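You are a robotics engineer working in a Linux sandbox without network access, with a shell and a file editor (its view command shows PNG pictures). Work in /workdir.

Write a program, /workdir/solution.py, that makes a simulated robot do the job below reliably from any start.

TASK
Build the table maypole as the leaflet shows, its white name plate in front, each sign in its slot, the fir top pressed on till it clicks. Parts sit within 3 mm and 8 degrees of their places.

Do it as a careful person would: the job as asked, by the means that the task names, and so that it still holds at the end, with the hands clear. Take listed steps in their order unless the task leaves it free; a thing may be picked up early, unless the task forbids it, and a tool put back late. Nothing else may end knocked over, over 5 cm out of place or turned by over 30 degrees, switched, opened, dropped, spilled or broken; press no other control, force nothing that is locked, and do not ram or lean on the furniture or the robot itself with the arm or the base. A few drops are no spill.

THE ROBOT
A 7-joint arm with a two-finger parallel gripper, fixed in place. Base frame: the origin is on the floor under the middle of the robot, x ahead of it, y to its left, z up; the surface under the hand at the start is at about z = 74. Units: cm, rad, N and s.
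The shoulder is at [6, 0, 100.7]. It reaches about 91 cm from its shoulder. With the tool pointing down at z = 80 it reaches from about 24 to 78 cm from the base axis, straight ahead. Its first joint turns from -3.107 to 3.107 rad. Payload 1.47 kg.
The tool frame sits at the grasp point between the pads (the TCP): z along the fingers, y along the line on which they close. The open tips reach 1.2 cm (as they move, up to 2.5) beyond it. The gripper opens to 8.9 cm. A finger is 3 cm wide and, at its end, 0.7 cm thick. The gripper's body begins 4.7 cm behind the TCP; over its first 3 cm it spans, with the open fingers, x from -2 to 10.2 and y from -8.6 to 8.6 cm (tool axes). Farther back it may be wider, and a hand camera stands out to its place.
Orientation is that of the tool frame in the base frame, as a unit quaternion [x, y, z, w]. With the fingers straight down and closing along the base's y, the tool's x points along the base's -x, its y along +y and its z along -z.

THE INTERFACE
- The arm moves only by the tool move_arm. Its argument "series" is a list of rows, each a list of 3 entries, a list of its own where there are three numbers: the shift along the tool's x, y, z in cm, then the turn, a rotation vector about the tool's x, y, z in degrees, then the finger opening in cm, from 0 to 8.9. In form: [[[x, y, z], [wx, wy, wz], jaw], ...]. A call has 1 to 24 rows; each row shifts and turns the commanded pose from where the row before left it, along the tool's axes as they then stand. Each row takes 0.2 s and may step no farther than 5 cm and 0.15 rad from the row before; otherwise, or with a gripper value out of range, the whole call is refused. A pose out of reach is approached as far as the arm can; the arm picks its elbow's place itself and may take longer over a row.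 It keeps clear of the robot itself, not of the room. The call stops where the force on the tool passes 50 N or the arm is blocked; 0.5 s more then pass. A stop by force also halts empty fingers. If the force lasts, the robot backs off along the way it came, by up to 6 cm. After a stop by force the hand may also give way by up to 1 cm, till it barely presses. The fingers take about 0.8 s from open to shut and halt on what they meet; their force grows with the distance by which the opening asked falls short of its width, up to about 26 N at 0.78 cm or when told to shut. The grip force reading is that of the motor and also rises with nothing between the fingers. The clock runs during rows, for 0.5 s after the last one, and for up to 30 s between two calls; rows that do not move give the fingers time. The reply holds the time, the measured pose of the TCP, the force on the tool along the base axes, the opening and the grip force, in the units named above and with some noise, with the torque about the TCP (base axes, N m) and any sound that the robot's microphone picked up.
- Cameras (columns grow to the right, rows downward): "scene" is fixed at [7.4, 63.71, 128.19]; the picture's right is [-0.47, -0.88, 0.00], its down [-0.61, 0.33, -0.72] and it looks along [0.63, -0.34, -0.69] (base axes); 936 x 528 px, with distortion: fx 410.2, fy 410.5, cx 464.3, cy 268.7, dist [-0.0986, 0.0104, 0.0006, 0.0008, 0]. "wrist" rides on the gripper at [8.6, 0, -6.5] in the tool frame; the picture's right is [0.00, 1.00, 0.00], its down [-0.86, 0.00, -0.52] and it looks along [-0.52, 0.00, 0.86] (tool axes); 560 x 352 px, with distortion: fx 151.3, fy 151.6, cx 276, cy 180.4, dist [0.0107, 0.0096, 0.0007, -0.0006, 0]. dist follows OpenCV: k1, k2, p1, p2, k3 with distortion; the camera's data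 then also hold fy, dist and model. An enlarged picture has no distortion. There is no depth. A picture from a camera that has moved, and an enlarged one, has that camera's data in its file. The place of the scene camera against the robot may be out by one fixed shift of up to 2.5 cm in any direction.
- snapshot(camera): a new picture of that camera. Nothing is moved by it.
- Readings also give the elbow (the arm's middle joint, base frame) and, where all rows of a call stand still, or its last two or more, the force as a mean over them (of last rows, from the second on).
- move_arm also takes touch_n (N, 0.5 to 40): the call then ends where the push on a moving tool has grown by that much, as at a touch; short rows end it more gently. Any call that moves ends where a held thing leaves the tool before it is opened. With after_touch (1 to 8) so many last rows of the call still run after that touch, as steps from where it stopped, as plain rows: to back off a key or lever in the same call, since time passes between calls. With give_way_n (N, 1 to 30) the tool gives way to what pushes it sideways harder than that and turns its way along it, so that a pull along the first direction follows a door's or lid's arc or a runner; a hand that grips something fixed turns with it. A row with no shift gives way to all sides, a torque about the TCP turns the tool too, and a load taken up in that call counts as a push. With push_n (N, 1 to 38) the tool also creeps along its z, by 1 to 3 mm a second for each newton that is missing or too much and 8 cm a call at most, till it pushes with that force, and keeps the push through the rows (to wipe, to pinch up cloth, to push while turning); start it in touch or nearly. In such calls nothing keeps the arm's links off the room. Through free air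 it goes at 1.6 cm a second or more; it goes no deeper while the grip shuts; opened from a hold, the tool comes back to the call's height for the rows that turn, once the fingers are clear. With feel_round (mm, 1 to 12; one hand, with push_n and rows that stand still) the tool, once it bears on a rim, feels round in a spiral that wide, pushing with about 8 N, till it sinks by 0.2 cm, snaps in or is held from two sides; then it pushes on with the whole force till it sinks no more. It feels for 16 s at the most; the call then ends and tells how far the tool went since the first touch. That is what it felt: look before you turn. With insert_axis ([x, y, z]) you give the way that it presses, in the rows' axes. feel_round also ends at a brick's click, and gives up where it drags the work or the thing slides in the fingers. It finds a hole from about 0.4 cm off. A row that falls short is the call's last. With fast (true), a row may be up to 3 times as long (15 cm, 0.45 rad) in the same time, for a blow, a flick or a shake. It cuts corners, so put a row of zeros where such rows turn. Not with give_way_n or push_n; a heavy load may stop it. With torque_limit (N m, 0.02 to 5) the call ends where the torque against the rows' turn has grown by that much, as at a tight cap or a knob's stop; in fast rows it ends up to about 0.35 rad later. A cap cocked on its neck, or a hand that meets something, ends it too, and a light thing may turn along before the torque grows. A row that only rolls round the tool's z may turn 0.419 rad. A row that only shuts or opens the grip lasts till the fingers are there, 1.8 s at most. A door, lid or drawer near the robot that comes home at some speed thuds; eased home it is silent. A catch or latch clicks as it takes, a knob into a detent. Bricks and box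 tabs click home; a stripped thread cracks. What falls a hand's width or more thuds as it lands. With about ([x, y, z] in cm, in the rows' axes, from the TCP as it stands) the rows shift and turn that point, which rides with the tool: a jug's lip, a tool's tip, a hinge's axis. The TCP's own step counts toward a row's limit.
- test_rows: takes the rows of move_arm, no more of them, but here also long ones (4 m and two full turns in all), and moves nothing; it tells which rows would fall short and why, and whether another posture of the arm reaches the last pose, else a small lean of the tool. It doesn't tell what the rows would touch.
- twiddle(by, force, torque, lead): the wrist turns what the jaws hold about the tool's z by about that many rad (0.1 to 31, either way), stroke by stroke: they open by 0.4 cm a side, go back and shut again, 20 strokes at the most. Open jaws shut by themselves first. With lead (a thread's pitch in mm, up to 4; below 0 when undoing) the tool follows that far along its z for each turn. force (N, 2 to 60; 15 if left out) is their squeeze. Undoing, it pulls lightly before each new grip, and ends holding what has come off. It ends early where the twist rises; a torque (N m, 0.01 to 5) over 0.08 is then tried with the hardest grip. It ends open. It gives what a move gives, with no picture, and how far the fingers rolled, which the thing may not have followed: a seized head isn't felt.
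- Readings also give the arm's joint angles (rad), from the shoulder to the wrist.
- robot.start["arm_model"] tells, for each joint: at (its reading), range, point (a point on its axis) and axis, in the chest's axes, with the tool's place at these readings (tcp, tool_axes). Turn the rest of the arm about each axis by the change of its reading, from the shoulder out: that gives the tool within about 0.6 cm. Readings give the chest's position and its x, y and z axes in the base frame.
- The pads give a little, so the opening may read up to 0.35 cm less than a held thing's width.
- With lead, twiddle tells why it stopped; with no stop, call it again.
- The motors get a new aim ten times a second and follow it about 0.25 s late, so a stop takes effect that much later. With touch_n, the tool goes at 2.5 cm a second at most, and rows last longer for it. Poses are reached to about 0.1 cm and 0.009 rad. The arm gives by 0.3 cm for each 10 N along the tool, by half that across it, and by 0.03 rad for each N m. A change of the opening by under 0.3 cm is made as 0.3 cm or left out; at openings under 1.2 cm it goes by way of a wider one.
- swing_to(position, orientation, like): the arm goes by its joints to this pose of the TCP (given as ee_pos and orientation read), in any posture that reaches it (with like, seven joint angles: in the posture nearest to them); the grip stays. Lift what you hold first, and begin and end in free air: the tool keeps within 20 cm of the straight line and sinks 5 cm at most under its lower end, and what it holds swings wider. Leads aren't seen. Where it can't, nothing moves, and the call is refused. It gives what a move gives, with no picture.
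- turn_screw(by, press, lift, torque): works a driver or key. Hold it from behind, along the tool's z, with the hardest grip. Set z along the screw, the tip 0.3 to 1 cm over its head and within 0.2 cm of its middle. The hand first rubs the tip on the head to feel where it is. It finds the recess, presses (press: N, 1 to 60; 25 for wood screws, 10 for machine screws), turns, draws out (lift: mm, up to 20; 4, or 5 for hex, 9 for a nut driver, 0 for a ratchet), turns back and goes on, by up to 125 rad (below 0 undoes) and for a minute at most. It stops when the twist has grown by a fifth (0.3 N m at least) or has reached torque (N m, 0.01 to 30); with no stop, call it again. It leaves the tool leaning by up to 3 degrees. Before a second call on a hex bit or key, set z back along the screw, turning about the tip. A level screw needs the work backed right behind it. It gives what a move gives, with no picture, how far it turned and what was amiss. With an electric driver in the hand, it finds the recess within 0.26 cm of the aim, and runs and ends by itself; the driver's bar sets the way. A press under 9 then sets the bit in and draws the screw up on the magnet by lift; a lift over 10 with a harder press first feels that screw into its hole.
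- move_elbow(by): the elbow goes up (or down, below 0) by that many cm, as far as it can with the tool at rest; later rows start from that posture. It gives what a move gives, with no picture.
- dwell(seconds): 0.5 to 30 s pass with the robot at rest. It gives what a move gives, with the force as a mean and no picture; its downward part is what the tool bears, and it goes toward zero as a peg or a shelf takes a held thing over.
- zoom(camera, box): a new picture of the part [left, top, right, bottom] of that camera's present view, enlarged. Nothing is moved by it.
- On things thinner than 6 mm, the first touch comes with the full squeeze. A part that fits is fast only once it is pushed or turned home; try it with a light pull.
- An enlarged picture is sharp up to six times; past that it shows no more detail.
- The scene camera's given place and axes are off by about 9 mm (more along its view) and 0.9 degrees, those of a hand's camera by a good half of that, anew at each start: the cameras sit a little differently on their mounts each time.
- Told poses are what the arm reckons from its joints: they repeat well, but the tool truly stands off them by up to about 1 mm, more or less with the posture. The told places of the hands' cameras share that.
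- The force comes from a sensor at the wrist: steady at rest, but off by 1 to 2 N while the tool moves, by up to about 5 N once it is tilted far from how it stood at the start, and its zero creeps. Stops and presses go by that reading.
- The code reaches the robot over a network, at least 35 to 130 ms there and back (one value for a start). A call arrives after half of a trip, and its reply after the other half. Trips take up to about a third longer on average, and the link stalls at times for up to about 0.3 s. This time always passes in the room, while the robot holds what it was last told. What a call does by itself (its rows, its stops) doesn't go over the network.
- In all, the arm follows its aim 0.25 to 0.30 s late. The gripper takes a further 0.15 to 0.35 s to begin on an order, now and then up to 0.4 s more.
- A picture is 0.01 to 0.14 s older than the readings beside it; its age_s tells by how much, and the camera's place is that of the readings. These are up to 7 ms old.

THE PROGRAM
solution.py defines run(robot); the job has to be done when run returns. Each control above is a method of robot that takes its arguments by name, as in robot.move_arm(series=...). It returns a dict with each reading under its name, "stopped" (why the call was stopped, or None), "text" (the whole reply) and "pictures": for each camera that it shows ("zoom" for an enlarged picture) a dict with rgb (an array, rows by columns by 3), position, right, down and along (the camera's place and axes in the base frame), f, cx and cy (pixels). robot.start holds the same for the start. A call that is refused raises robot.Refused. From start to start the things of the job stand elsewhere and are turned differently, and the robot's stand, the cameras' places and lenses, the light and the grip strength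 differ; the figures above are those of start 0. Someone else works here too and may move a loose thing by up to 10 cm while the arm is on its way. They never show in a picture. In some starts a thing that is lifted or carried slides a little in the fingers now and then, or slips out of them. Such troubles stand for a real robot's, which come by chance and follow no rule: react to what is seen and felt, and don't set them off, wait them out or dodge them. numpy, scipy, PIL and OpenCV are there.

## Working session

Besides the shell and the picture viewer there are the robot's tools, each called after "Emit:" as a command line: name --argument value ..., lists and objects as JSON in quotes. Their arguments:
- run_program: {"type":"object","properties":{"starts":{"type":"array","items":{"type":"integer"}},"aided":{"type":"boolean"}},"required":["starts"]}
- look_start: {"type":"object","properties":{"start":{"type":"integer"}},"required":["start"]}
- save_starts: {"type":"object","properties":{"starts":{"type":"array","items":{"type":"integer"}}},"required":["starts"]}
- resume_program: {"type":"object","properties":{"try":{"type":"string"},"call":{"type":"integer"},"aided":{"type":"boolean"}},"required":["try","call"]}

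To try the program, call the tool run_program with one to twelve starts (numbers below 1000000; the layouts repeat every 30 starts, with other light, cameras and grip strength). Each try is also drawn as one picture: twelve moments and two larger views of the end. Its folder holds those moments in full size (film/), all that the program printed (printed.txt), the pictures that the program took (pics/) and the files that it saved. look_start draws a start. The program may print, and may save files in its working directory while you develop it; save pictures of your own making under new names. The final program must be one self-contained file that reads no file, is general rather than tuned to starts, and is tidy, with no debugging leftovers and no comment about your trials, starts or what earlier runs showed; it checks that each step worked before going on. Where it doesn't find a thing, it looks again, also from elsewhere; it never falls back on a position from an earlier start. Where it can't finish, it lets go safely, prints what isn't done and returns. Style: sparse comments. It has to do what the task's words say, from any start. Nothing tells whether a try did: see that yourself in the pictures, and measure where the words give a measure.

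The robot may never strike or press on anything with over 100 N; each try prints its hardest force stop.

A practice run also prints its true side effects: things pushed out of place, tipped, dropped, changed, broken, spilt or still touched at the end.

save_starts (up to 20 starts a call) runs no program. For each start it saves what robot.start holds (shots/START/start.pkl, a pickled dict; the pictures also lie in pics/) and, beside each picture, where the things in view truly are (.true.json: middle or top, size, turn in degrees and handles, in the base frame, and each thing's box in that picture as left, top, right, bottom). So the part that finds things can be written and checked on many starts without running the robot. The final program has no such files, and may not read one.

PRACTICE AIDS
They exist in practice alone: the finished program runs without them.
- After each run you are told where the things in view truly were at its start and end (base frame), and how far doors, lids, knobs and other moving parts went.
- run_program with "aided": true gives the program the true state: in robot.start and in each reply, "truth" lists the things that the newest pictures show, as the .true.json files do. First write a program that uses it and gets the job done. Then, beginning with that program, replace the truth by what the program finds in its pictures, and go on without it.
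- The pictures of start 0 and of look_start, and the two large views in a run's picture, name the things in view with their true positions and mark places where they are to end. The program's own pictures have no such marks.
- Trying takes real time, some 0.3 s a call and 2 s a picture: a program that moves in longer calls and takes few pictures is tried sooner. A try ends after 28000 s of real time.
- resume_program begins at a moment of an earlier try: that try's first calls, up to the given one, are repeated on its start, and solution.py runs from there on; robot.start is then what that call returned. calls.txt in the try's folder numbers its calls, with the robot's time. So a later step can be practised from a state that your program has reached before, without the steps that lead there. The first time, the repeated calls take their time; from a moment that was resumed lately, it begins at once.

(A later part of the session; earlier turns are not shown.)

```bash
cd /workdir && ls && ls src dev && wc -l src/*.py && cat src/a_geom.py src/bb_parts.py
```

```text
dev
pics
runs
shots
solution.py
src
start0
dev:
D.pkl
a.png
b.png
base0.py
build.py
col.py
dims0.py
ed.py
harness.py
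keep.py
lib.py
m0.png
m1.png
m2.png
m3.png
m4.png
mont.py
mounts.pkl
mounts2.pkl
mounts3.pkl
phys.py
pic.py
show.sh
sum.py
survey.py
t1.py
t10.py
t2.py
t3.py
t4.py
t5.py
t6.py
t7.py
t8.py
t9.py
util.py
x_press.py
zs.py

src:
a_geom.py
b_shapes.py
bb_parts.py
c_vision.py
d_find.py
e_motion.py
f_plan.py
g_job.py
h_hand.py
i_build.py
  169 src/a_geom.py
  160 src/b_shapes.py
  175 src/bb_parts.py
  234 src/c_vision.py
  191 src/d_find.py
  167 src/e_motion.py
  163 src/f_plan.py
  249 src/g_job.py
  164 src/h_hand.py
  260 src/i_build.py
 1932 total
"""Builds the table maypole. Lengths are in cm, angles in rad; poses are 4 x 4 matrices."""
import itertools
from collections import namedtuple

import cv2
import numpy as np
from scipy.optimize import least_squares
from scipy.sparse.csgraph import dijkstra
from scipy.spatial import Delaunay, cKDTree
from scipy.spatial.transform import Rotation

UP = np.array([0.0, 0.0, 1.0])
QUARTER, HALF, FULL = np.pi / 2, np.pi, 2 * np.pi
TABLE = 74.0
OPEN = 8.9
CAMERA = np.array([8.6, 0.0, -6.5])  # in the tool's frame
LEVERS = np.array([55, 55, 30, 45, 25, 28, 12.0])  # about how far the hand goes for a rad of each joint


class Trouble(Exception):
    """A step did not work out and may be tried again."""


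class NoWay(Trouble):
    """The arm cannot get there; it has not moved."""


class BadGrip(Trouble):
    """The held part has to be put down and taken anew."""


class Lost(Trouble):
    """A part was looked for everywhere in vain."""


# ---------------------------------------------------------------- geometry

def pose(p=(0, 0, 0), R=None):
    T = np.eye(4)
    T[:3, 3] = p
    if R is not None:
        T[:3, :3] = R
    return T


def rot(vector):
    return cv2.Rodrigues(np.asarray(vector, float))[0]


def rotvec(R):
    return Rotation.from_matrix(R).as_rotvec()


def shift(x=0.0, y=0.0, z=0.0):
    return pose((x, y, z))


def turn(x=0.0, y=0.0, z=0.0):
    return pose(R=rot((x, y, z)))


def inv(T):
    return pose(-T[:3, :3].T @ T[:3, 3], T[:3, :3].T)


def apply(T, points):
    return np.asarray(points, float) @ T[:3, :3].T + T[:3, 3]


def unit(v):
    return v / np.maximum(np.linalg.norm(v, axis=-1, keepdims=True), 1e-12)


def dot(a, b):
    return np.einsum('...i,...i->...', a, b)


def wrap(angle, period=2 * np.pi):
    return (angle + period / 2) % period - period / 2


def heading(v):
    return np.arctan2(v[1], v[0])


def azimuth(H):
    """Where the hand's camera side points."""
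    return heading(H[:3, 1]) + QUARTER


def lean(T):
    return np.arccos(np.clip(T[2, 2], -1, 1))


def apart(A, B):
    """Distance and angle between two poses."""
    return np.linalg.norm(A[:3, 3] - B[:3, 3]), np.linalg.norm(rotvec(A[:3, :3].T @ B[:3, :3]))


def blend(A, B, t):
    return pose(A[:3, 3] + t * (B[:3, 3] - A[:3, 3]), A[:3, :3] @ rot(t * rotvec(A[:3, :3].T @ B[:3, :3])))


def hand_pose(p, side, tilt=0.0):
    """Fingers down, the camera towards that side, the fingers leaning that way by tilt."""
    return pose(p) @ turn(z=side) @ turn(y=-tilt) @ turn(x=np.pi)


def ramp(x, zero, one):
    return np.clip((x - zero) / (one - zero), 0, 1)


def grid(*axes):
    return np.array(list(itertools.product(*axes)), float)


class Chain:
    """Kinematics of the arm."""

    def __init__(self, start):
        model = start['arm_model']
        chest = pose(start['chest position'], np.array(start['chest axes']).T)
        self.at = np.array(model['at'])
        self.low, self.high = np.array(model['range']).T
        self.points = apply(chest, model['point'])
        self.axes = unit(np.array(model['axis']) @ chest[:3, :3].T)
        self.tool = chest @ pose(model['tcp'], Rotation.from_matrix(np.array(model['tool_axes']).T).as_matrix())
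        self.shoulder = self.points[0]

    def forward(self, q):
        """The tool's pose, and a point and the axis of each joint."""
        R, p = np.eye(3), np.zeros(3)
        points, axes = np.empty((7, 3)), np.empty((7, 3))
        for i in range(7):
            points[i], axes[i] = R @ self.points[i] + p, R @ self.axes[i]
            R = R @ rot(self.axes[i] * (q[i] - self.at[i]))
            p = points[i] - R @ self.points[i]
        return pose(p, R) @ self.tool, points, axes

    def bearing(self, p):
        return heading(np.asarray(p)[:2] - self.shoulder[:2])

    def allows(self, q):
        spare = np.array([0.2, 0.15, 0.2, 0.3, 0.3, 0.3, 0.35])
        return np.all(q > self.low + spare) and np.all(q < self.high - spare) and q[3] > 0.62 and q[5] > 0.25

    def solve(self, T, q=None, strict=True):
        """Joints that reach T with the elbow up and room to spare, or None."""
        if np.linalg.norm(T[:3, 3] - 24.7 * T[:3, 2] - self.shoulder) > 73:
            return None
        fresh = q is None
        if fresh:
            q = np.array([self.bearing(T[:3, 3] - 22 * T[:3, 2]), 0.3, 0, 1.7, 0, 1.1, 0])
            first = self.forward(q)[0]
            q[6] = wrap(heading(first[:3, 1]) - heading(T[:3, 1]))
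        q = np.array(q, float)
        q[2] = 0.0
        free = [0, 1, 3, 4, 5, 6]
        for _ in range(30):
            now, points, axes = self.forward(q)
            error = np.r_[(T[:3, 3] - now[:3, 3]) / 30, cv2.Rodrigues(T[:3, :3] @ now[:3, :3].T)[0].ravel()]
            if error @ error < 1e-7:
                if fresh:
                    q[6] = wrap(q[6])
                return q if self.allows(q) or not strict else None
            J = np.hstack([np.cross(axes, now[:3, 3] - points) / 30, axes]).T[:, free]
            step = np.linalg.solve(J.T @ J + 1e-3 * np.eye(6), J.T @ error)
            q[free] += step * min(1.0, 0.5 / np.abs(step).max())
        return None


def foot_shape():
    return Shape([cone(6.98, 0, 6.98, 0.65, BLACK, 96, weight=0.3), cone(6.99, 0.65, 6.98, 1.68, GREEN, 96, weight=0.5),
                  cone(6.95, 1.68, 2, 2.35, GREEN, 24, weight=0), box(1, 1, 2.35, 4.17, WOOD, bevel=0.1, weight=2),
                  box(6.23, 2.2, 2.35, 2.51, WHITE, y=-4.3, bevel=0.04)], gap=0.2)


def board_shape():
    pegs = [Solid(circle(0.42, 1.15, 12) + (x, 0, 0), circle(0.42, 2.35, 12) + (x, 0, 0), WOOD) for x in (-6.5, 6.5)]
    return Shape([box(19.9, 5.9, 0, 1.15, WOOD)] + pegs, gap=0.2)


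def leaflet_shape():
    sheet = np.array([(-21, -9.6, 0.45), (21, -9.6, 0.45), (21, 5.4, 26.5), (-21, 5.4, 26.5)])
    prop = np.array([(0, -9.0, 0), (0, 9.65, 0), (0, 2.5, 20)])
    return Shape([Solid(sheet, sheet + (0, 0.1, -0.05), WHITE),
                  Solid(prop - (17, 0, 0), prop + (17, 0, 0), ANY, weight=0)], gap=0.4)


def arm_shape(length, slots):
    holes = [rectangle(1.1, 1.1, 1.18)] + [rectangle(1.5, 0.7, 1.18, x) for x in slots]
    return Shape([box(length - 0.08, 1.97, 0, 1.18, BROWN)], [rim(hole) for hole in holes])


def sign_shape(colour):
    half = [(1.19, 0, 1.1), (1.7, 0, 2.27), (1.7, 0, 4.48)]
    face = np.array(half + [(0, 0, 4.98)] + [(-x, y, z) for x, y, z in half[::-1]])

    def paint(p, n, colours):
        return np.where((np.abs(p[:, 0]) < 1.25) & (np.abs(p[:, 2] - 3.05) < 1.35), ANY, colours)
    shape = Shape([Solid(face - (0, 0.295, 0), face + (0, 0.295, 0), colour, bevel=0.06),
                   box(1.38, 0.59, 0, 1.1, WOOD, bevel=0.06)], paint=paint, gap=0.11)
    shape.cloud[:, 0] *= 0.85  # a sign yields a little in its slot
    return shape


def wreath_shape(radius):
    tube = circle(0.545, 0, 10)[:, [0, 2, 1]] + (radius, 0, 0.6)
    ring = [Solid(apply(turn(z=a), tube), apply(turn(z=a + np.pi / 8), tube), GREEN, capped=False, weight=0.2)
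            for a in np.arange(16) * np.pi / 8]
    spokes = [rod(*apply(turn(z=a), [(0.9, 0, 1.6), (radius - 0.17, 0, 1.16)]), 0.12, RED, weight=0.4)
              for a in (np.arange(4) + 0.5) * np.pi / 2]
    return Shape([cone(0.9, 0, 0.9, 2.8, WHITE)] + ring + spokes, [rim(circle(0.54, 2.8))])


def fir_shape():
    return Shape([cone(1.0, 0, 1.0, 1.6, BROWN), cone(1.8, 1.6, 1.8, 1.86, GREEN), cone(1.8, 1.86, 1.1, 2.9, GREEN),
                  cone(1.5, 2.9, 0.7, 4.2, GREEN), cone(1.0, 4.2, 0.06, 5.8, GREEN)], gap=0.12)


def tip_reach(jaw):
    """How far the finger tips stand beyond the TCP."""
    return np.sqrt(5.5 ** 2 - (jaw / 2 - 0.9) ** 2) - 3.0


def finger_poses(jaw):
    return [turn(z=a) @ shift(0, jaw / 2, tip_reach(jaw)) for a in (0, np.pi)]


FINGER = Shape([box(3.2, 0.8, -4, 0, BLACK, y=0.4), box(3.2, 1.5, -6, -2, BLACK, y=0.75)], gap=0.5)


# ---------------------------------------------------------------- the kit

# The pads close on point, reach depth beyond it and stay above floor; only a final hold serves to set the part.
# The hand comes from the part's top, or from the side that a roll about the part's x axis leads to.
Hold = namedtuple('Hold', 'point width depth floor yaws round cost final roll', defaults=(False, 0.0, True, 0.0))


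def all_round(n):
    return tuple(np.arange(n) * FULL / n)


class Kind:
    """A sort of thing: its telling colour, the ways it may lie, its symmetry and how it may be held.

    A rest is a turn, the angle after which its heading repeats, and the number of headings to try.
    """

    def __init__(self, name, shape, colour, rests, folds=1, holds=()):
        self.name, self.shape, self.colour, self.folds, self.holds = name, shape, colour, folds, holds
        self.round = any(hold.round for hold in holds)
        self.ups = np.array([R[2, :3] for R, _, _ in rests])
        self.rests = [self.grounded(turn(z=k * period / n) @ R) for R, period, n in rests for k in range(n)]

    def grounded(self, T):
        """The pose shifted so that the thing rests on the origin."""
        return shift(*-apply(T, self.shape.middle)[:2], -self.shape.bottom(T)) @ T

    def levelled(self, T):
        """The pose turned into the nearest rest."""
        ups = apply(turn(z=heading(T[2]) + np.pi), self.ups) if self.round else self.ups
        up = T[:3, :3] @ ups[np.argmax(ups @ T[2, :3])]
        centre = pose(apply(T, self.shape.middle))
        return centre @ turn(*unit(np.cross(up, UP)) * np.arccos(min(up[2], 1))) @ inv(centre) @ T


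def pole_kind(name, top, holds):
    rests = [(turn(), FULL, 8)] + [(turn(y=QUARTER) @ turn(z=k * FULL / 3), FULL, 20) for k in range(3)]
    return Kind(name, pole_shape(top), RED, rests, 4, holds)


def arm_kind(name, length, slots):
    rests = [(turn(), HALF, int(1.6 * length)), (turn(x=QUARTER), HALF, int(1.6 * length)), (turn(x=-QUARTER), HALF, 0)]
    places = np.arange(-3, 4) * (length / 6 - 0.6)
    holds = [Hold((x, 0, 0.7), 2.0, 0.52, 0.0, (0, HALF), cost=0.1 * abs(x), final=x == 0) for x in places]
    holds += [Hold((x, -0.5 * way, 0.59), 1.2, 0.35, 0.0, (0, HALF), cost=0.1 * abs(x), final=False, roll=way * QUARTER)
              for x in places for way in (1, -1)]
    return Kind(name, arm_shape(length, slots), BROWN, rests, 2, holds)


def sign_kind(name, colour):
    rests = [(turn(), HALF, 0), (turn(x=QUARTER), FULL, 20), (turn(x=-QUARTER), FULL, 0)]
    rests += [(turn(y=way * a), FULL, 12 * (way > 0)) for a in (1.15, QUARTER, 2.855) for way in (1, -1)]
    holds = [Hold((0, 0, 3.6), 3.4, 0.5, 0.0, (QUARTER, -QUARTER)),
             Hold((0, 0, 3.5), 0.6, 1.25, 0.0, (0, HALF), cost=0.8)]
    holds += [Hold((0, 0, 2.49), 5.0, 0.5, 0.0, (0, HALF), cost=5, final=False, roll=roll) for roll in (QUARTER, -QUARTER)]
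    return Kind(name, sign_shape(colour), colour, rests, 2, holds)


def wreath_kind(name, radius):
    hold = Hold((0, 0, 2.4), 1.8, 0.55, 1.8, all_round(16), True)
    return Kind(name, wreath_shape(radius), GREEN, [(turn(), QUARTER, 6)], 4, [hold])


FOOT = Kind('foot', foot_shape(), GREEN, [(turn(), FULL, 24)])
LEAFLET = Kind('leaflet', leaflet_shape(), WHITE, [(turn(), FULL, 0)])
HOLDER = Kind('sign holder', Shape([box(19.94, 9.94, 0, 1.6, WOOD)], gap=0.2), WOOD, [(turn(), HALF, 30)])
BOARD = Kind('peg board', board_shape(), WOOD, [(turn(), HALF, 30)])
SECTION = pole_kind('pole section', [box(0.99, 0.99, 5.3, 8.5, WOOD, bevel=0.1)],
                    [Hold((0, 0, 7.2), 1.0, 1.3, 5.8, all_round(4)),
                     Hold((0, 0, 4.4), 2.2, 1.2, 0.0, all_round(8), True, 1.0)])
TIP = pole_kind('pole tip', [cone(0.5, 5.5, 0.5, 12.3, WOOD), cone(0.5, 12.3, 0.35, 12.5, WOOD)],
                [Hold((0, 0, 7.2), 1.0, 1.3, 5.8, all_round(16), True),
                 Hold((0, 0, 4.4), 2.2, 1.2, 0.0, all_round(8), True, 1.0)])
DOWEL = Shape([cone(0.5, 0, 0.5, 1.7, WOOD, capped=False)], gap=0.1)
LONG_ARM = arm_kind('long cross arm', 22.0, (-9, -4.6, 4.6, 9))
SHORT_ARM = arm_kind('short cross arm', 13.2, (-4.6, 4.6))
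BELL, SKEP, STEIN, TREE, HEART, FLOWER = SIGNS = [
    sign_kind('red bell sign', RED), sign_kind('yellow skep sign', YELLOW), sign_kind('blue stein sign', BLUE),
    sign_kind('green fir sign', GREEN), sign_kind('white heart sign', WHITE), sign_kind('black flower sign', BLACK)]
LARGE_WREATH, SMALL_WREATH = wreath_kind('large wreath', 3.68), wreath_kind('small wreath', 2.27)
FIR_TOP = Kind('fir top', fir_shape(), GREEN, [(turn(), FULL, 1), (turn(y=1.985), FULL, 20), (turn(y=1.107), FULL, 20)],
               24, [Hold((0, 0, 1.73), 3.6, 1.25, 0.3, all_round(16), True)])
POLES = (SECTION, TIP)
SLABS = (HOLDER, BOARD, LONG_ARM, SHORT_ARM)
HOLDER_SLOTS = [shift(x, y, 0.5) for x in (-6.8, 0, 6.8) for y in (-3.2, 3.2)]
BOARD_PEGS = [shift(x, 0, 1.2) @ turn(z=a) for x in (-6.5, 0, 6.5) for a in all_round(4)]

# The leaflet's steps: the part, the step that brought the part it goes on (0 is the foot),
# its seat on that part, and how far it slides in.
Step = namedtuple('Step', 'kind on seat depth')
STEPS = [Step(SECTION, 0, shift(z=2.4), 1.8), Step(LONG_ARM, 1, shift(z=5.5), 3.0),
         Step(SKEP, 2, shift(-4.6, 0, 0.1), 1.1), Step(HEART, 2, shift(4.6, 0, 0.1), 1.1),
         Step(STEIN, 2, shift(-9, 0, 0.1), 1.1), Step(TREE, 2, shift(9, 0, 0.1), 1.1),
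         Step(SECTION, 1, shift(z=6.7), 1.8), Step(SHORT_ARM, 7, shift(z=5.5), 3.0),
         Step(BELL, 8, shift(-4.6, 0, 0.1), 1.1), Step(FLOWER, 8, shift(4.6, 0, 0.1), 1.1),
         Step(TIP, 7, shift(z=6.7), 1.8), Step(LARGE_WREATH, 11, shift(z=5.5), 7.0),
         Step(SMALL_WREATH, 11, shift(z=8.3), 4.2), Step(FIR_TOP, 11, shift(z=11.1), 1.4)]


class Thing:
    def __init__(self, kind):
        self.kind = kind
        self.shape = Shape(kind.shape.solids) if kind is TIP else kind.shape  # followed by its outline alone
        self.pose = self.hint = None
        self.handled = False

    @property
    def middle(self):
        return apply(self.pose, self.shape.middle)

    def lose(self):
        self.hint, self.pose = self.middle, None
```

```bash
cd /workdir && cat src/e_motion.py src/f_plan.py
```

```text
# ---------------------------------------------------------------- moving

def hand_boxes(jaw):
    """Boxes round the hand, as middles and half sizes. All but the fingers have a margin."""
    y, z = jaw / 2, tip_reach(jaw)
    finger = [(-1.1, 1.1, y, y + 0.85, z - 1, z), (-1.5, 1.5, y, y + 0.95, z - 2, z - 0.4),
              (-1.5, 1.5, y, y + 1.25, z - 2, z - 0.6), (-1.65, 1.65, y, y + 1.6, z - 6, z - 1.2),
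              (-1.9, 1.9, y, y + 4.4, -9, z - 4.6)]
    body = [(-2.6, 2.6, -6, 6, -9, -4.5), (-4.6, 4.6, -6, 6, -17, -7.2), (6.2, 10.8, -2.2, 2.2, -9.5, -4.1),
            (3, 9, -1.5, 1.5, -14, -8), (-7.4, -3, -3.5, 3.5, -14, -8.2)]
    boxes = np.array(finger + [(a, b, -d, -c, e, f) for a, b, c, d, e, f in finger] + body).reshape(-1, 3, 2)
    return boxes.mean(2), (boxes[..., 1] - boxes[..., 0]) / 2


class Room:
    """Tells how clear of the things and the table the arm is, with that opening and that load."""

    def __init__(self, chain, table, things, jaw=OPEN, load=((0, 0, 0),)):
        self.chain, self.table, self.jaw, self.load = chain, table, jaw, load
        self.cloud = np.vstack([apply(T, shape.cloud) for shape, T in things] + [np.zeros((1, 3))])
        self.tree = cKDTree(self.cloud)

    def hand_height(self, H, jaw):
        middles, halves = hand_boxes(jaw)
        return np.min(apply(H, middles)[:, 2] - halves @ np.abs(H[2, :3])) - self.table

    def hand_gap(self, H, jaw):
        middles, halves = hand_boxes(jaw)
        p = apply(inv(H), self.cloud)
        p = p[np.all((p > (middles - halves).min(0) - 4) & (p < (middles + halves).max(0) + 4), axis=1)]
        return (np.abs(p[:, None] - middles) - halves).max(2).min(initial=4.0)

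    def height(self, H):
        return min(self.hand_height(H, self.jaw), apply(H, self.load)[:, 2].min() - self.table)

    def link_gap(self, H, joints):
        line = np.vstack([spaced(joints[3], joints[4], 3), spaced(joints[4], joints[6], 3), joints[[4, 6]],
                          apply(H, [(0, 0, -19), (0, 0, -25)])])
        return min(self.tree.query(line, distance_upper_bound=11.0)[0].min(), line[:, 2].min() - self.table) - 7.0

    def gap(self, q):
        H, joints, _ = self.chain.forward(q)
        load_gap = self.tree.query(apply(H, self.load), distance_upper_bound=4.0)[0].min()
        stand_gap = np.linalg.norm((H[:3, 3] - self.chain.shoulder)[:2]) - 22
        return min(self.hand_gap(H, self.jaw), self.link_gap(H, joints), self.height(H), load_gap, stand_gap)

    def route(self, start, goal, clear=2.5, cruise=9.5):
        """Joint positions between which straight moves lead from start to goal."""
        chain, rng = self.chain, np.random.default_rng(1)
        ends, nodes = np.array([start, goal]), [start, goal]
        for q, rise, inward in itertools.product((start, goal, (start + goal) / 2), (4, 9, 15, 24), (0, 8, 18)):
            H = chain.forward(q)[0]
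            nodes.append(chain.solve(pose(rise * UP - inward * unit((H[:3, 3] - chain.shoulder) * (1, 1, 0))) @ H, q))
        for t in rng.random(30):
            q = start + t * (goal - start) + rng.normal(size=7) * (0.3, 0.3, 0, 0.3, 0.2, 0.2, 0.5)
            nodes.append(q if chain.allows(q) else None)
        nodes = np.array([q for q in nodes if q is not None])
        slack = np.array([self.gap(start), self.gap(goal)]) - 0.25
        hands = np.array([chain.forward(q)[0] for q in ends])
        heights = np.array([self.height(H) for H in hands]) - 1.5

        def free(q):
            H = chain.forward(q)[0]
            floor = min(cruise, np.min(heights + 0.6 * np.linalg.norm(hands[:, :2, 3] - H[:2, 3], axis=1)))
            margin = min(clear, np.min(slack + 0.15 * np.linalg.norm((ends - q) * LEVERS, axis=1)))
            return self.height(H) > floor and self.gap(q) > margin
        nodes = nodes[[free(q) for q in nodes]]
        lengths = np.linalg.norm((nodes[:, None] - nodes) * LEVERS, axis=2) + 4
        proven = set()
        while True:
            before = dijkstra(lengths, indices=1, return_predecessors=True)[1]
            if before[0] < 0:
                raise NoWay('no clear way for the arm')
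            path = [0]
            while path[-1] != 1:
                path.append(before[path[-1]])
            for a, b in sorted(set(zip(path, path[1:])) - proven):
                steps = rng.permutation(spaced(nodes[a] * LEVERS, nodes[b] * LEVERS, 1.5)) / LEVERS
                if not all(free(q) for q in steps):
                    lengths[a, b] = lengths[b, a] = 0
                    break
                proven.add((a, b))
            else:
                return nodes[path]


class Arm:
    """The robot's controls and its newest readings."""

    def __init__(self, robot):
        self.robot, self.chain = robot, Chain(robot.start)
        self.clicked = False
        self.read(robot.start)
        self.aim, self.jaw = self.hand, OPEN

    def read(self, reply):
        self.hand = pose(reply['ee_pos'], Rotation.from_quat(reply['orientation']).as_matrix())
        self.joints = np.array(reply['joint angles'])
        self.width = reply['grip_width']
        self.force = np.array(reply.get('mean force', reply['force']))
        self.clicked |= any(sound in str(reply.get('heard')) for sound in ('snap', 'click'))
        self.reply = reply

    def call(self, control, **arguments):
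        try:
            self.read(control(**arguments))
        except self.robot.Refused as refusal:
            self.aim = self.hand
            raise NoWay(str(refusal))

    def posture(self):
        return self.chain.solve(self.aim, self.joints, strict=False)

    def follow(self, poses, slack=1.5, **options):
        """Goes through the poses; tells whether it got to the end."""
        for k in range(0, len(poses), 24):
            rows = []
            for T in poses[k:k + 24]:
                step = inv(self.aim) @ T
                rows.append([step[:3, 3].tolist(), np.degrees(rotvec(step[:3, :3])).tolist(), float(self.jaw)])
                self.aim = T
            self.call(self.robot.move_arm, series=rows, **options)
            if self.reply['stopped'] or apart(self.hand, self.aim)[0] > slack:
                self.aim = self.hand
                return False
        return True

    def line(self, T, step=3.0, **options):
        distance, angle = apart(self.aim, T)
        n = int(max(distance / step, angle / 0.13)) + 1
        return self.follow([blend(self.aim, T, (k + 1) / n) for k in range(n)], **options)

    def set_jaw(self, opening):
        self.jaw = min(opening, OPEN)
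        self.follow([self.aim])

    def swing(self, T, q):
        self.call(self.robot.swing_to, position=T[:3, 3].tolist(), like=q.tolist(),
                  orientation=Rotation.from_matrix(T[:3, :3]).as_quat().tolist())
        self.aim = self.hand

    def travel(self, T, room):
        """Goes to T round all that is in the way."""
        start, goal = self.posture(), self.chain.solve(T)
        if goal is None:
            goal = self.chain.solve(T, self.joints)
        if start is None or goal is None:
            raise NoWay('a pose is out of reach')
        path = room.route(start, goal)
        for a, b in zip(path, path[1:]):
            fine = [self.chain.forward(a + t * (b - a))[0] for t in np.linspace(0, 1, 21)]
            n = int(20 * max(max(d / 4.5, w / 0.135) for d, w in map(apart, fine, fine[1:]))) + 1
            if not self.follow([self.chain.forward(a + (k + 1) / n * (b - a))[0] for k in range(n)]):
                raise Trouble('the arm was stopped on its way')
            if abs(self.joints[2]) > 0.3 and room.gap(b) > 2.4:
                self.swing(self.aim, b)

    def settle(self, T, point):
        """Goes to T, and then trims the place of that point of the tool's frame."""
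        self.line(T, step=1.0, touch_n=6)
        for _ in range(5):
            error = apply(T, point) - apply(self.hand, point)
            if np.linalg.norm(error * (1, 1, 0.4)) < 0.04 or np.linalg.norm(error) > 0.6:
                break
            self.line(pose(0.8 * error) @ self.aim)


# ---------------------------------------------------------------- planning grips

# tool is the tool's pose in the part's frame.
Grip = namedtuple('Grip', 'cost tool hold opening', defaults=(OPEN,))


def finger_low(H, jaw):
    """The height of the fingers' lowest corner."""
    corners = [(x, y, z) for x, z in ((1.5, -0.4), (1.1, 0), (-1.1, 0), (-1.5, -0.4)) for y in (0, 0.75)]
    return min(apply(H @ P, corners)[:, 2].min() for P in finger_poses(jaw))


def grips(kind, T):
    """All ways to hold a part that lies at T, the plainest first."""
    found, upright = [], lean(T) < 0.35
    for hold in kind.holds:
        yaws = heading(T[2]) + np.array([0, HALF]) if hold.round and not upright else hold.yaws
        floor = max(kind.shape.bottom(T) + 0.12, T[2, 3] + hold.floor if upright else 0)
        for yaw, tilt in itertools.product(yaws, np.radians(np.arange(-120, 121, 7.5))):
            H = T @ pose(hold.point) @ turn(x=hold.roll) @ hand_pose(0, yaw, tilt)
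            if H[2, 2] < -0.4 and abs(H[2, 1]) < 0.6:
                H = H @ shift(np.clip(1.6 * H[2, 0], -0.8, 0.8), 0, hold.depth - tip_reach(hold.width))
                H = shift(z=max(0, floor - finger_low(H, hold.width))) @ H
                found.append(Grip(2 * abs(tilt) + np.arccos(min(-H[2, 2], 1)) + hold.cost, inv(T) @ H, hold))
    return sorted(found, key=lambda grip: grip.cost)


def headroom(shape, T, H):
    """How far the hand has to rise from H to be clear of the part at T."""
    return max(shape.top(T) - finger_low(H, 2) + 3, 6)


def strain(room, H, rise, width, openings):
    """How awkward it is to come down to H and work the fingers there, and with which opening; or None."""
    q = room.chain.solve(H) if room.hand_height(H, width) > -0.15 and room.hand_gap(H, width) > 0 else None
    if q is None or room.chain.solve(shift(z=rise) @ H, q) is None or room.link_gap(H, room.chain.forward(q)[1]) < 0:
        return None
    best = None
    for k, spare in enumerate(openings):
        opening = min(width + spare, OPEN)
        gap = min(room.hand_gap(shift(z=z) @ H, opening) for z in np.linspace(0, rise, 6))
        cost = 0.4 * k + 1.5 * max(0.7 - gap, 0) + 0.05 * q[6] ** 2 + 0.1 * q[4] ** 2 + max(0.9 - q[3], 0)
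        if gap > 0.05 and finger_low(H, opening) > room.table and (best is None or cost < best[0]):
            best = cost, opening
        if best and gap > 0.7:
            break
    return best


def picks(room, kind, T, final):
    """The grips that the arm can take on a part at T; a scant one will do if it is not the final one."""
    own = Room(room.chain, room.table, [(kind.shape, T)])
    for grip in grips(kind, T):
        hold = grip.hold
        for short, aside in [(0, 0)] * bool(hold.final) if final else itertools.product((0, 0.4, 0.8), (0, 0.7, -0.7)):
            tool = grip.tool @ shift(aside, 0, -short)
            x, _, z = apply(inv(tool), hold.point)
            on_pads = abs(x) < 1.45 - abs(aside) / 2 and z < tip_reach(hold.width) - 0.1
            if on_pads and own.hand_gap(T @ tool, hold.width + 0.8) > 0:
                effort = strain(room, T @ tool, headroom(kind.shape, T, T @ tool), hold.width, (2.4, 1.4, 0.8))
                if effort:
                    yield Grip(grip.cost + effort[0] + 2 * abs(aside) + 3 * short, tool, hold, effort[1])
                    break


def seating(room, step, goal, tool, width):
    """The cost of the best of the part's like poses at the goal, its turn, and the opening that lets go; or None."""
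    options, folds = [], step.kind.folds
    for k in range(folds):
        T = goal @ turn(z=k * FULL / folds)
        rise = max(step.depth + 4, headroom(step.kind.shape, T, T @ tool))
        effort = strain(room, T @ tool, rise, width, (1.4, 0.4))
        if effort:
            line_of_sight = spaced(T[:3, 3] + step.depth * UP, apply(T @ tool, CAMERA), 0.5)[4:]
            flaws = 0.8 * (k > 0) + 3 * (room.tree.query(line_of_sight)[0].min() < 0.6) if step.kind in SIGNS else 0
            options.append((effort[0] + flaws, turn(z=k * FULL / folds), effort[1]))
    return min(options, key=lambda option: option[0], default=None)


def direct_grip(room, step, T, goal, choices=16):
    """A grip that takes the part from T straight to its seat, or None."""
    options = []
    for grip in picks(room, step.kind, T, final=True):
        seat = seating(room, step, goal, grip.tool, grip.hold.width)
        if seat:
            options.append(grip._replace(cost=grip.cost + seat[0]))
            if len(options) >= choices:
                break
    return min(options, key=lambda grip: grip.cost, default=None)


def layings(kind, T, spots):
    """Poses in which the part, now at T, could be put down; a flat one may be left to tip onto its face."""
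    if kind.folds == 2:
        normal = T[:3, 1 if kind in SIGNS else 2]
        tips = sorted((unit(np.cross(face, UP)) * np.arccos(np.clip(face[2], -1, 1)) for face in (normal, -normal)
                       if face[2] > -0.8), key=np.linalg.norm)
        rests = [turn(*share * tip) @ T for share in (1, 0.75, 0.55) for tip in tips]
    else:
        rests = [turn()] + [kind.levelled(T)] * bool(lean(T) > 0.6)
    for rest, spot, k in itertools.product(rests, spots, (0, 1, -1, 2, -2, 3, -3, 4, -4, 5, -5, 6)):
        yield pose(spot) @ kind.grounded(turn(z=k * FULL / 12) @ rest)


def can_lay(room, kind, T, tool, width):
    fall = max(room.table + 0.05 - finger_low(T @ tool, width + 1.4), 0)
    H = shift(z=fall) @ T @ tool
    return fall < (0.1 if kind.round else 1) and strain(room, H, headroom(kind.shape, T, H), width, (1.4,)) is not None


def shoves(room, shape, T, others, area):
    """Pairs of poses between which the shut fingers would push the part at T into the open, the best first."""
    cloud, middle, plans = apply(T, shape.cloud), apply(T, shape.middle), []
    own, plan = Room(room.chain, room.table, [(shape, T)]), cKDTree(room.cloud[:, :2])
    for way in circle(1, 0, 16):
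        for length in range(1, 10):
            end = pose(length * way + 0.2 * UP) @ T
            if overlap(shape, end, others) > overlap(shape, T, others) + 0.02:
                break
            if length > 1 and area.find_simplex((middle + (length + 2) * way)[:2]) >= 0:
                space = np.minimum(plan.query((cloud + length * way)[:, :2])[0], 4)
                plans.append((space.min() + space.mean() - 0.2 * length, way, length))
    for _, way, length in sorted(plans, key=lambda item: -item[0]):
        for low, tilt, side in itertools.product(np.arange(shape.bottom(T) + 0.15, shape.top(T) - 0.25, 0.4),
                                                 (0, 0.4, -0.4, 0.8), heading(way) + np.array(all_round(4))):
            met = cloud[(cloud[:, 2] > low) & (np.abs((cloud - middle) @ np.cross(UP, way)) < 1.7)]
            behind = middle + (((met - middle) @ way).min(initial=0) - 2) * way
            H = hand_pose(behind, side, tilt) @ shift(z=-tip_reach(0))
            H = shift(z=low - finger_low(H, 0)) @ H
            path = [pose(s * way) @ H for s in np.linspace(0, length + 1, length + 1)]
            if len(met) and own.hand_gap(H, 0) > 0 and all(room.hand_gap(P, 0) > 0.05 for P in path):
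                if all(strain(room, P, 7, 0, (0,)) for P in (H, path[-1])):
                    yield H, path[-1]


def viewpoints(room, hand, kind, T, others, beside=None):
    """Poses of the hand from which the camera sees the thing well, and from another side than beside."""
    shape, options = kind.shape, []
    target, distance = apply(T, shape.middle), max(18.0, 2.5 * shape.radius)
    points = apply(T, shape.points[:30] + 0.1 * shape.normals[:30])
    near = [(s, inv(P)) for s, P in others if np.linalg.norm(apply(P, s.middle) - target) < s.radius + distance]
    for slant, around in itertools.product((0.42, 0.75), all_round(12)):
        way = apply(turn(z=around) @ turn(y=slant), UP)
        alike = 0 if beside is None else way @ unit(beside - target)
        if alike > 0.95:
            continue
        eye = target + distance * way
        hidden = np.any([s.hides(apply(B, eye), apply(B, points)) for s, B in near], axis=0).mean()
        endwise = 0 if kind.round else abs(way @ T[:3, 0])
        flaws = 6 * hidden + slant + 3 * endwise + 10 * max(alike - 0.7, 0)
        bearing = room.chain.bearing(eye)
        for side, pitch, back in itertools.product((azimuth(hand), bearing, bearing + 1.3, bearing - 1.3),
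                                                   (0.05, 0.33), (0, 5, 11)):
            outward = way @ (np.cos(side), np.sin(side), 0)
            H = hand_pose(eye + back * way, side, pitch - np.arctan2(outward, way[2])) @ pose(-CAMERA)
            far, angle = apart(hand, H)
            options.append((flaws + far / 40 + 0.7 * angle + back / 8 + 0.2 * abs(wrap(side - bearing)), H))
    for _, H in sorted(options, key=lambda option: option[0]):
        q = room.chain.solve(H) if room.height(H) > 7 and room.hand_gap(H, room.jaw) > 3 else None
        if q is not None and room.gap(q) > 3:
            yield H
```

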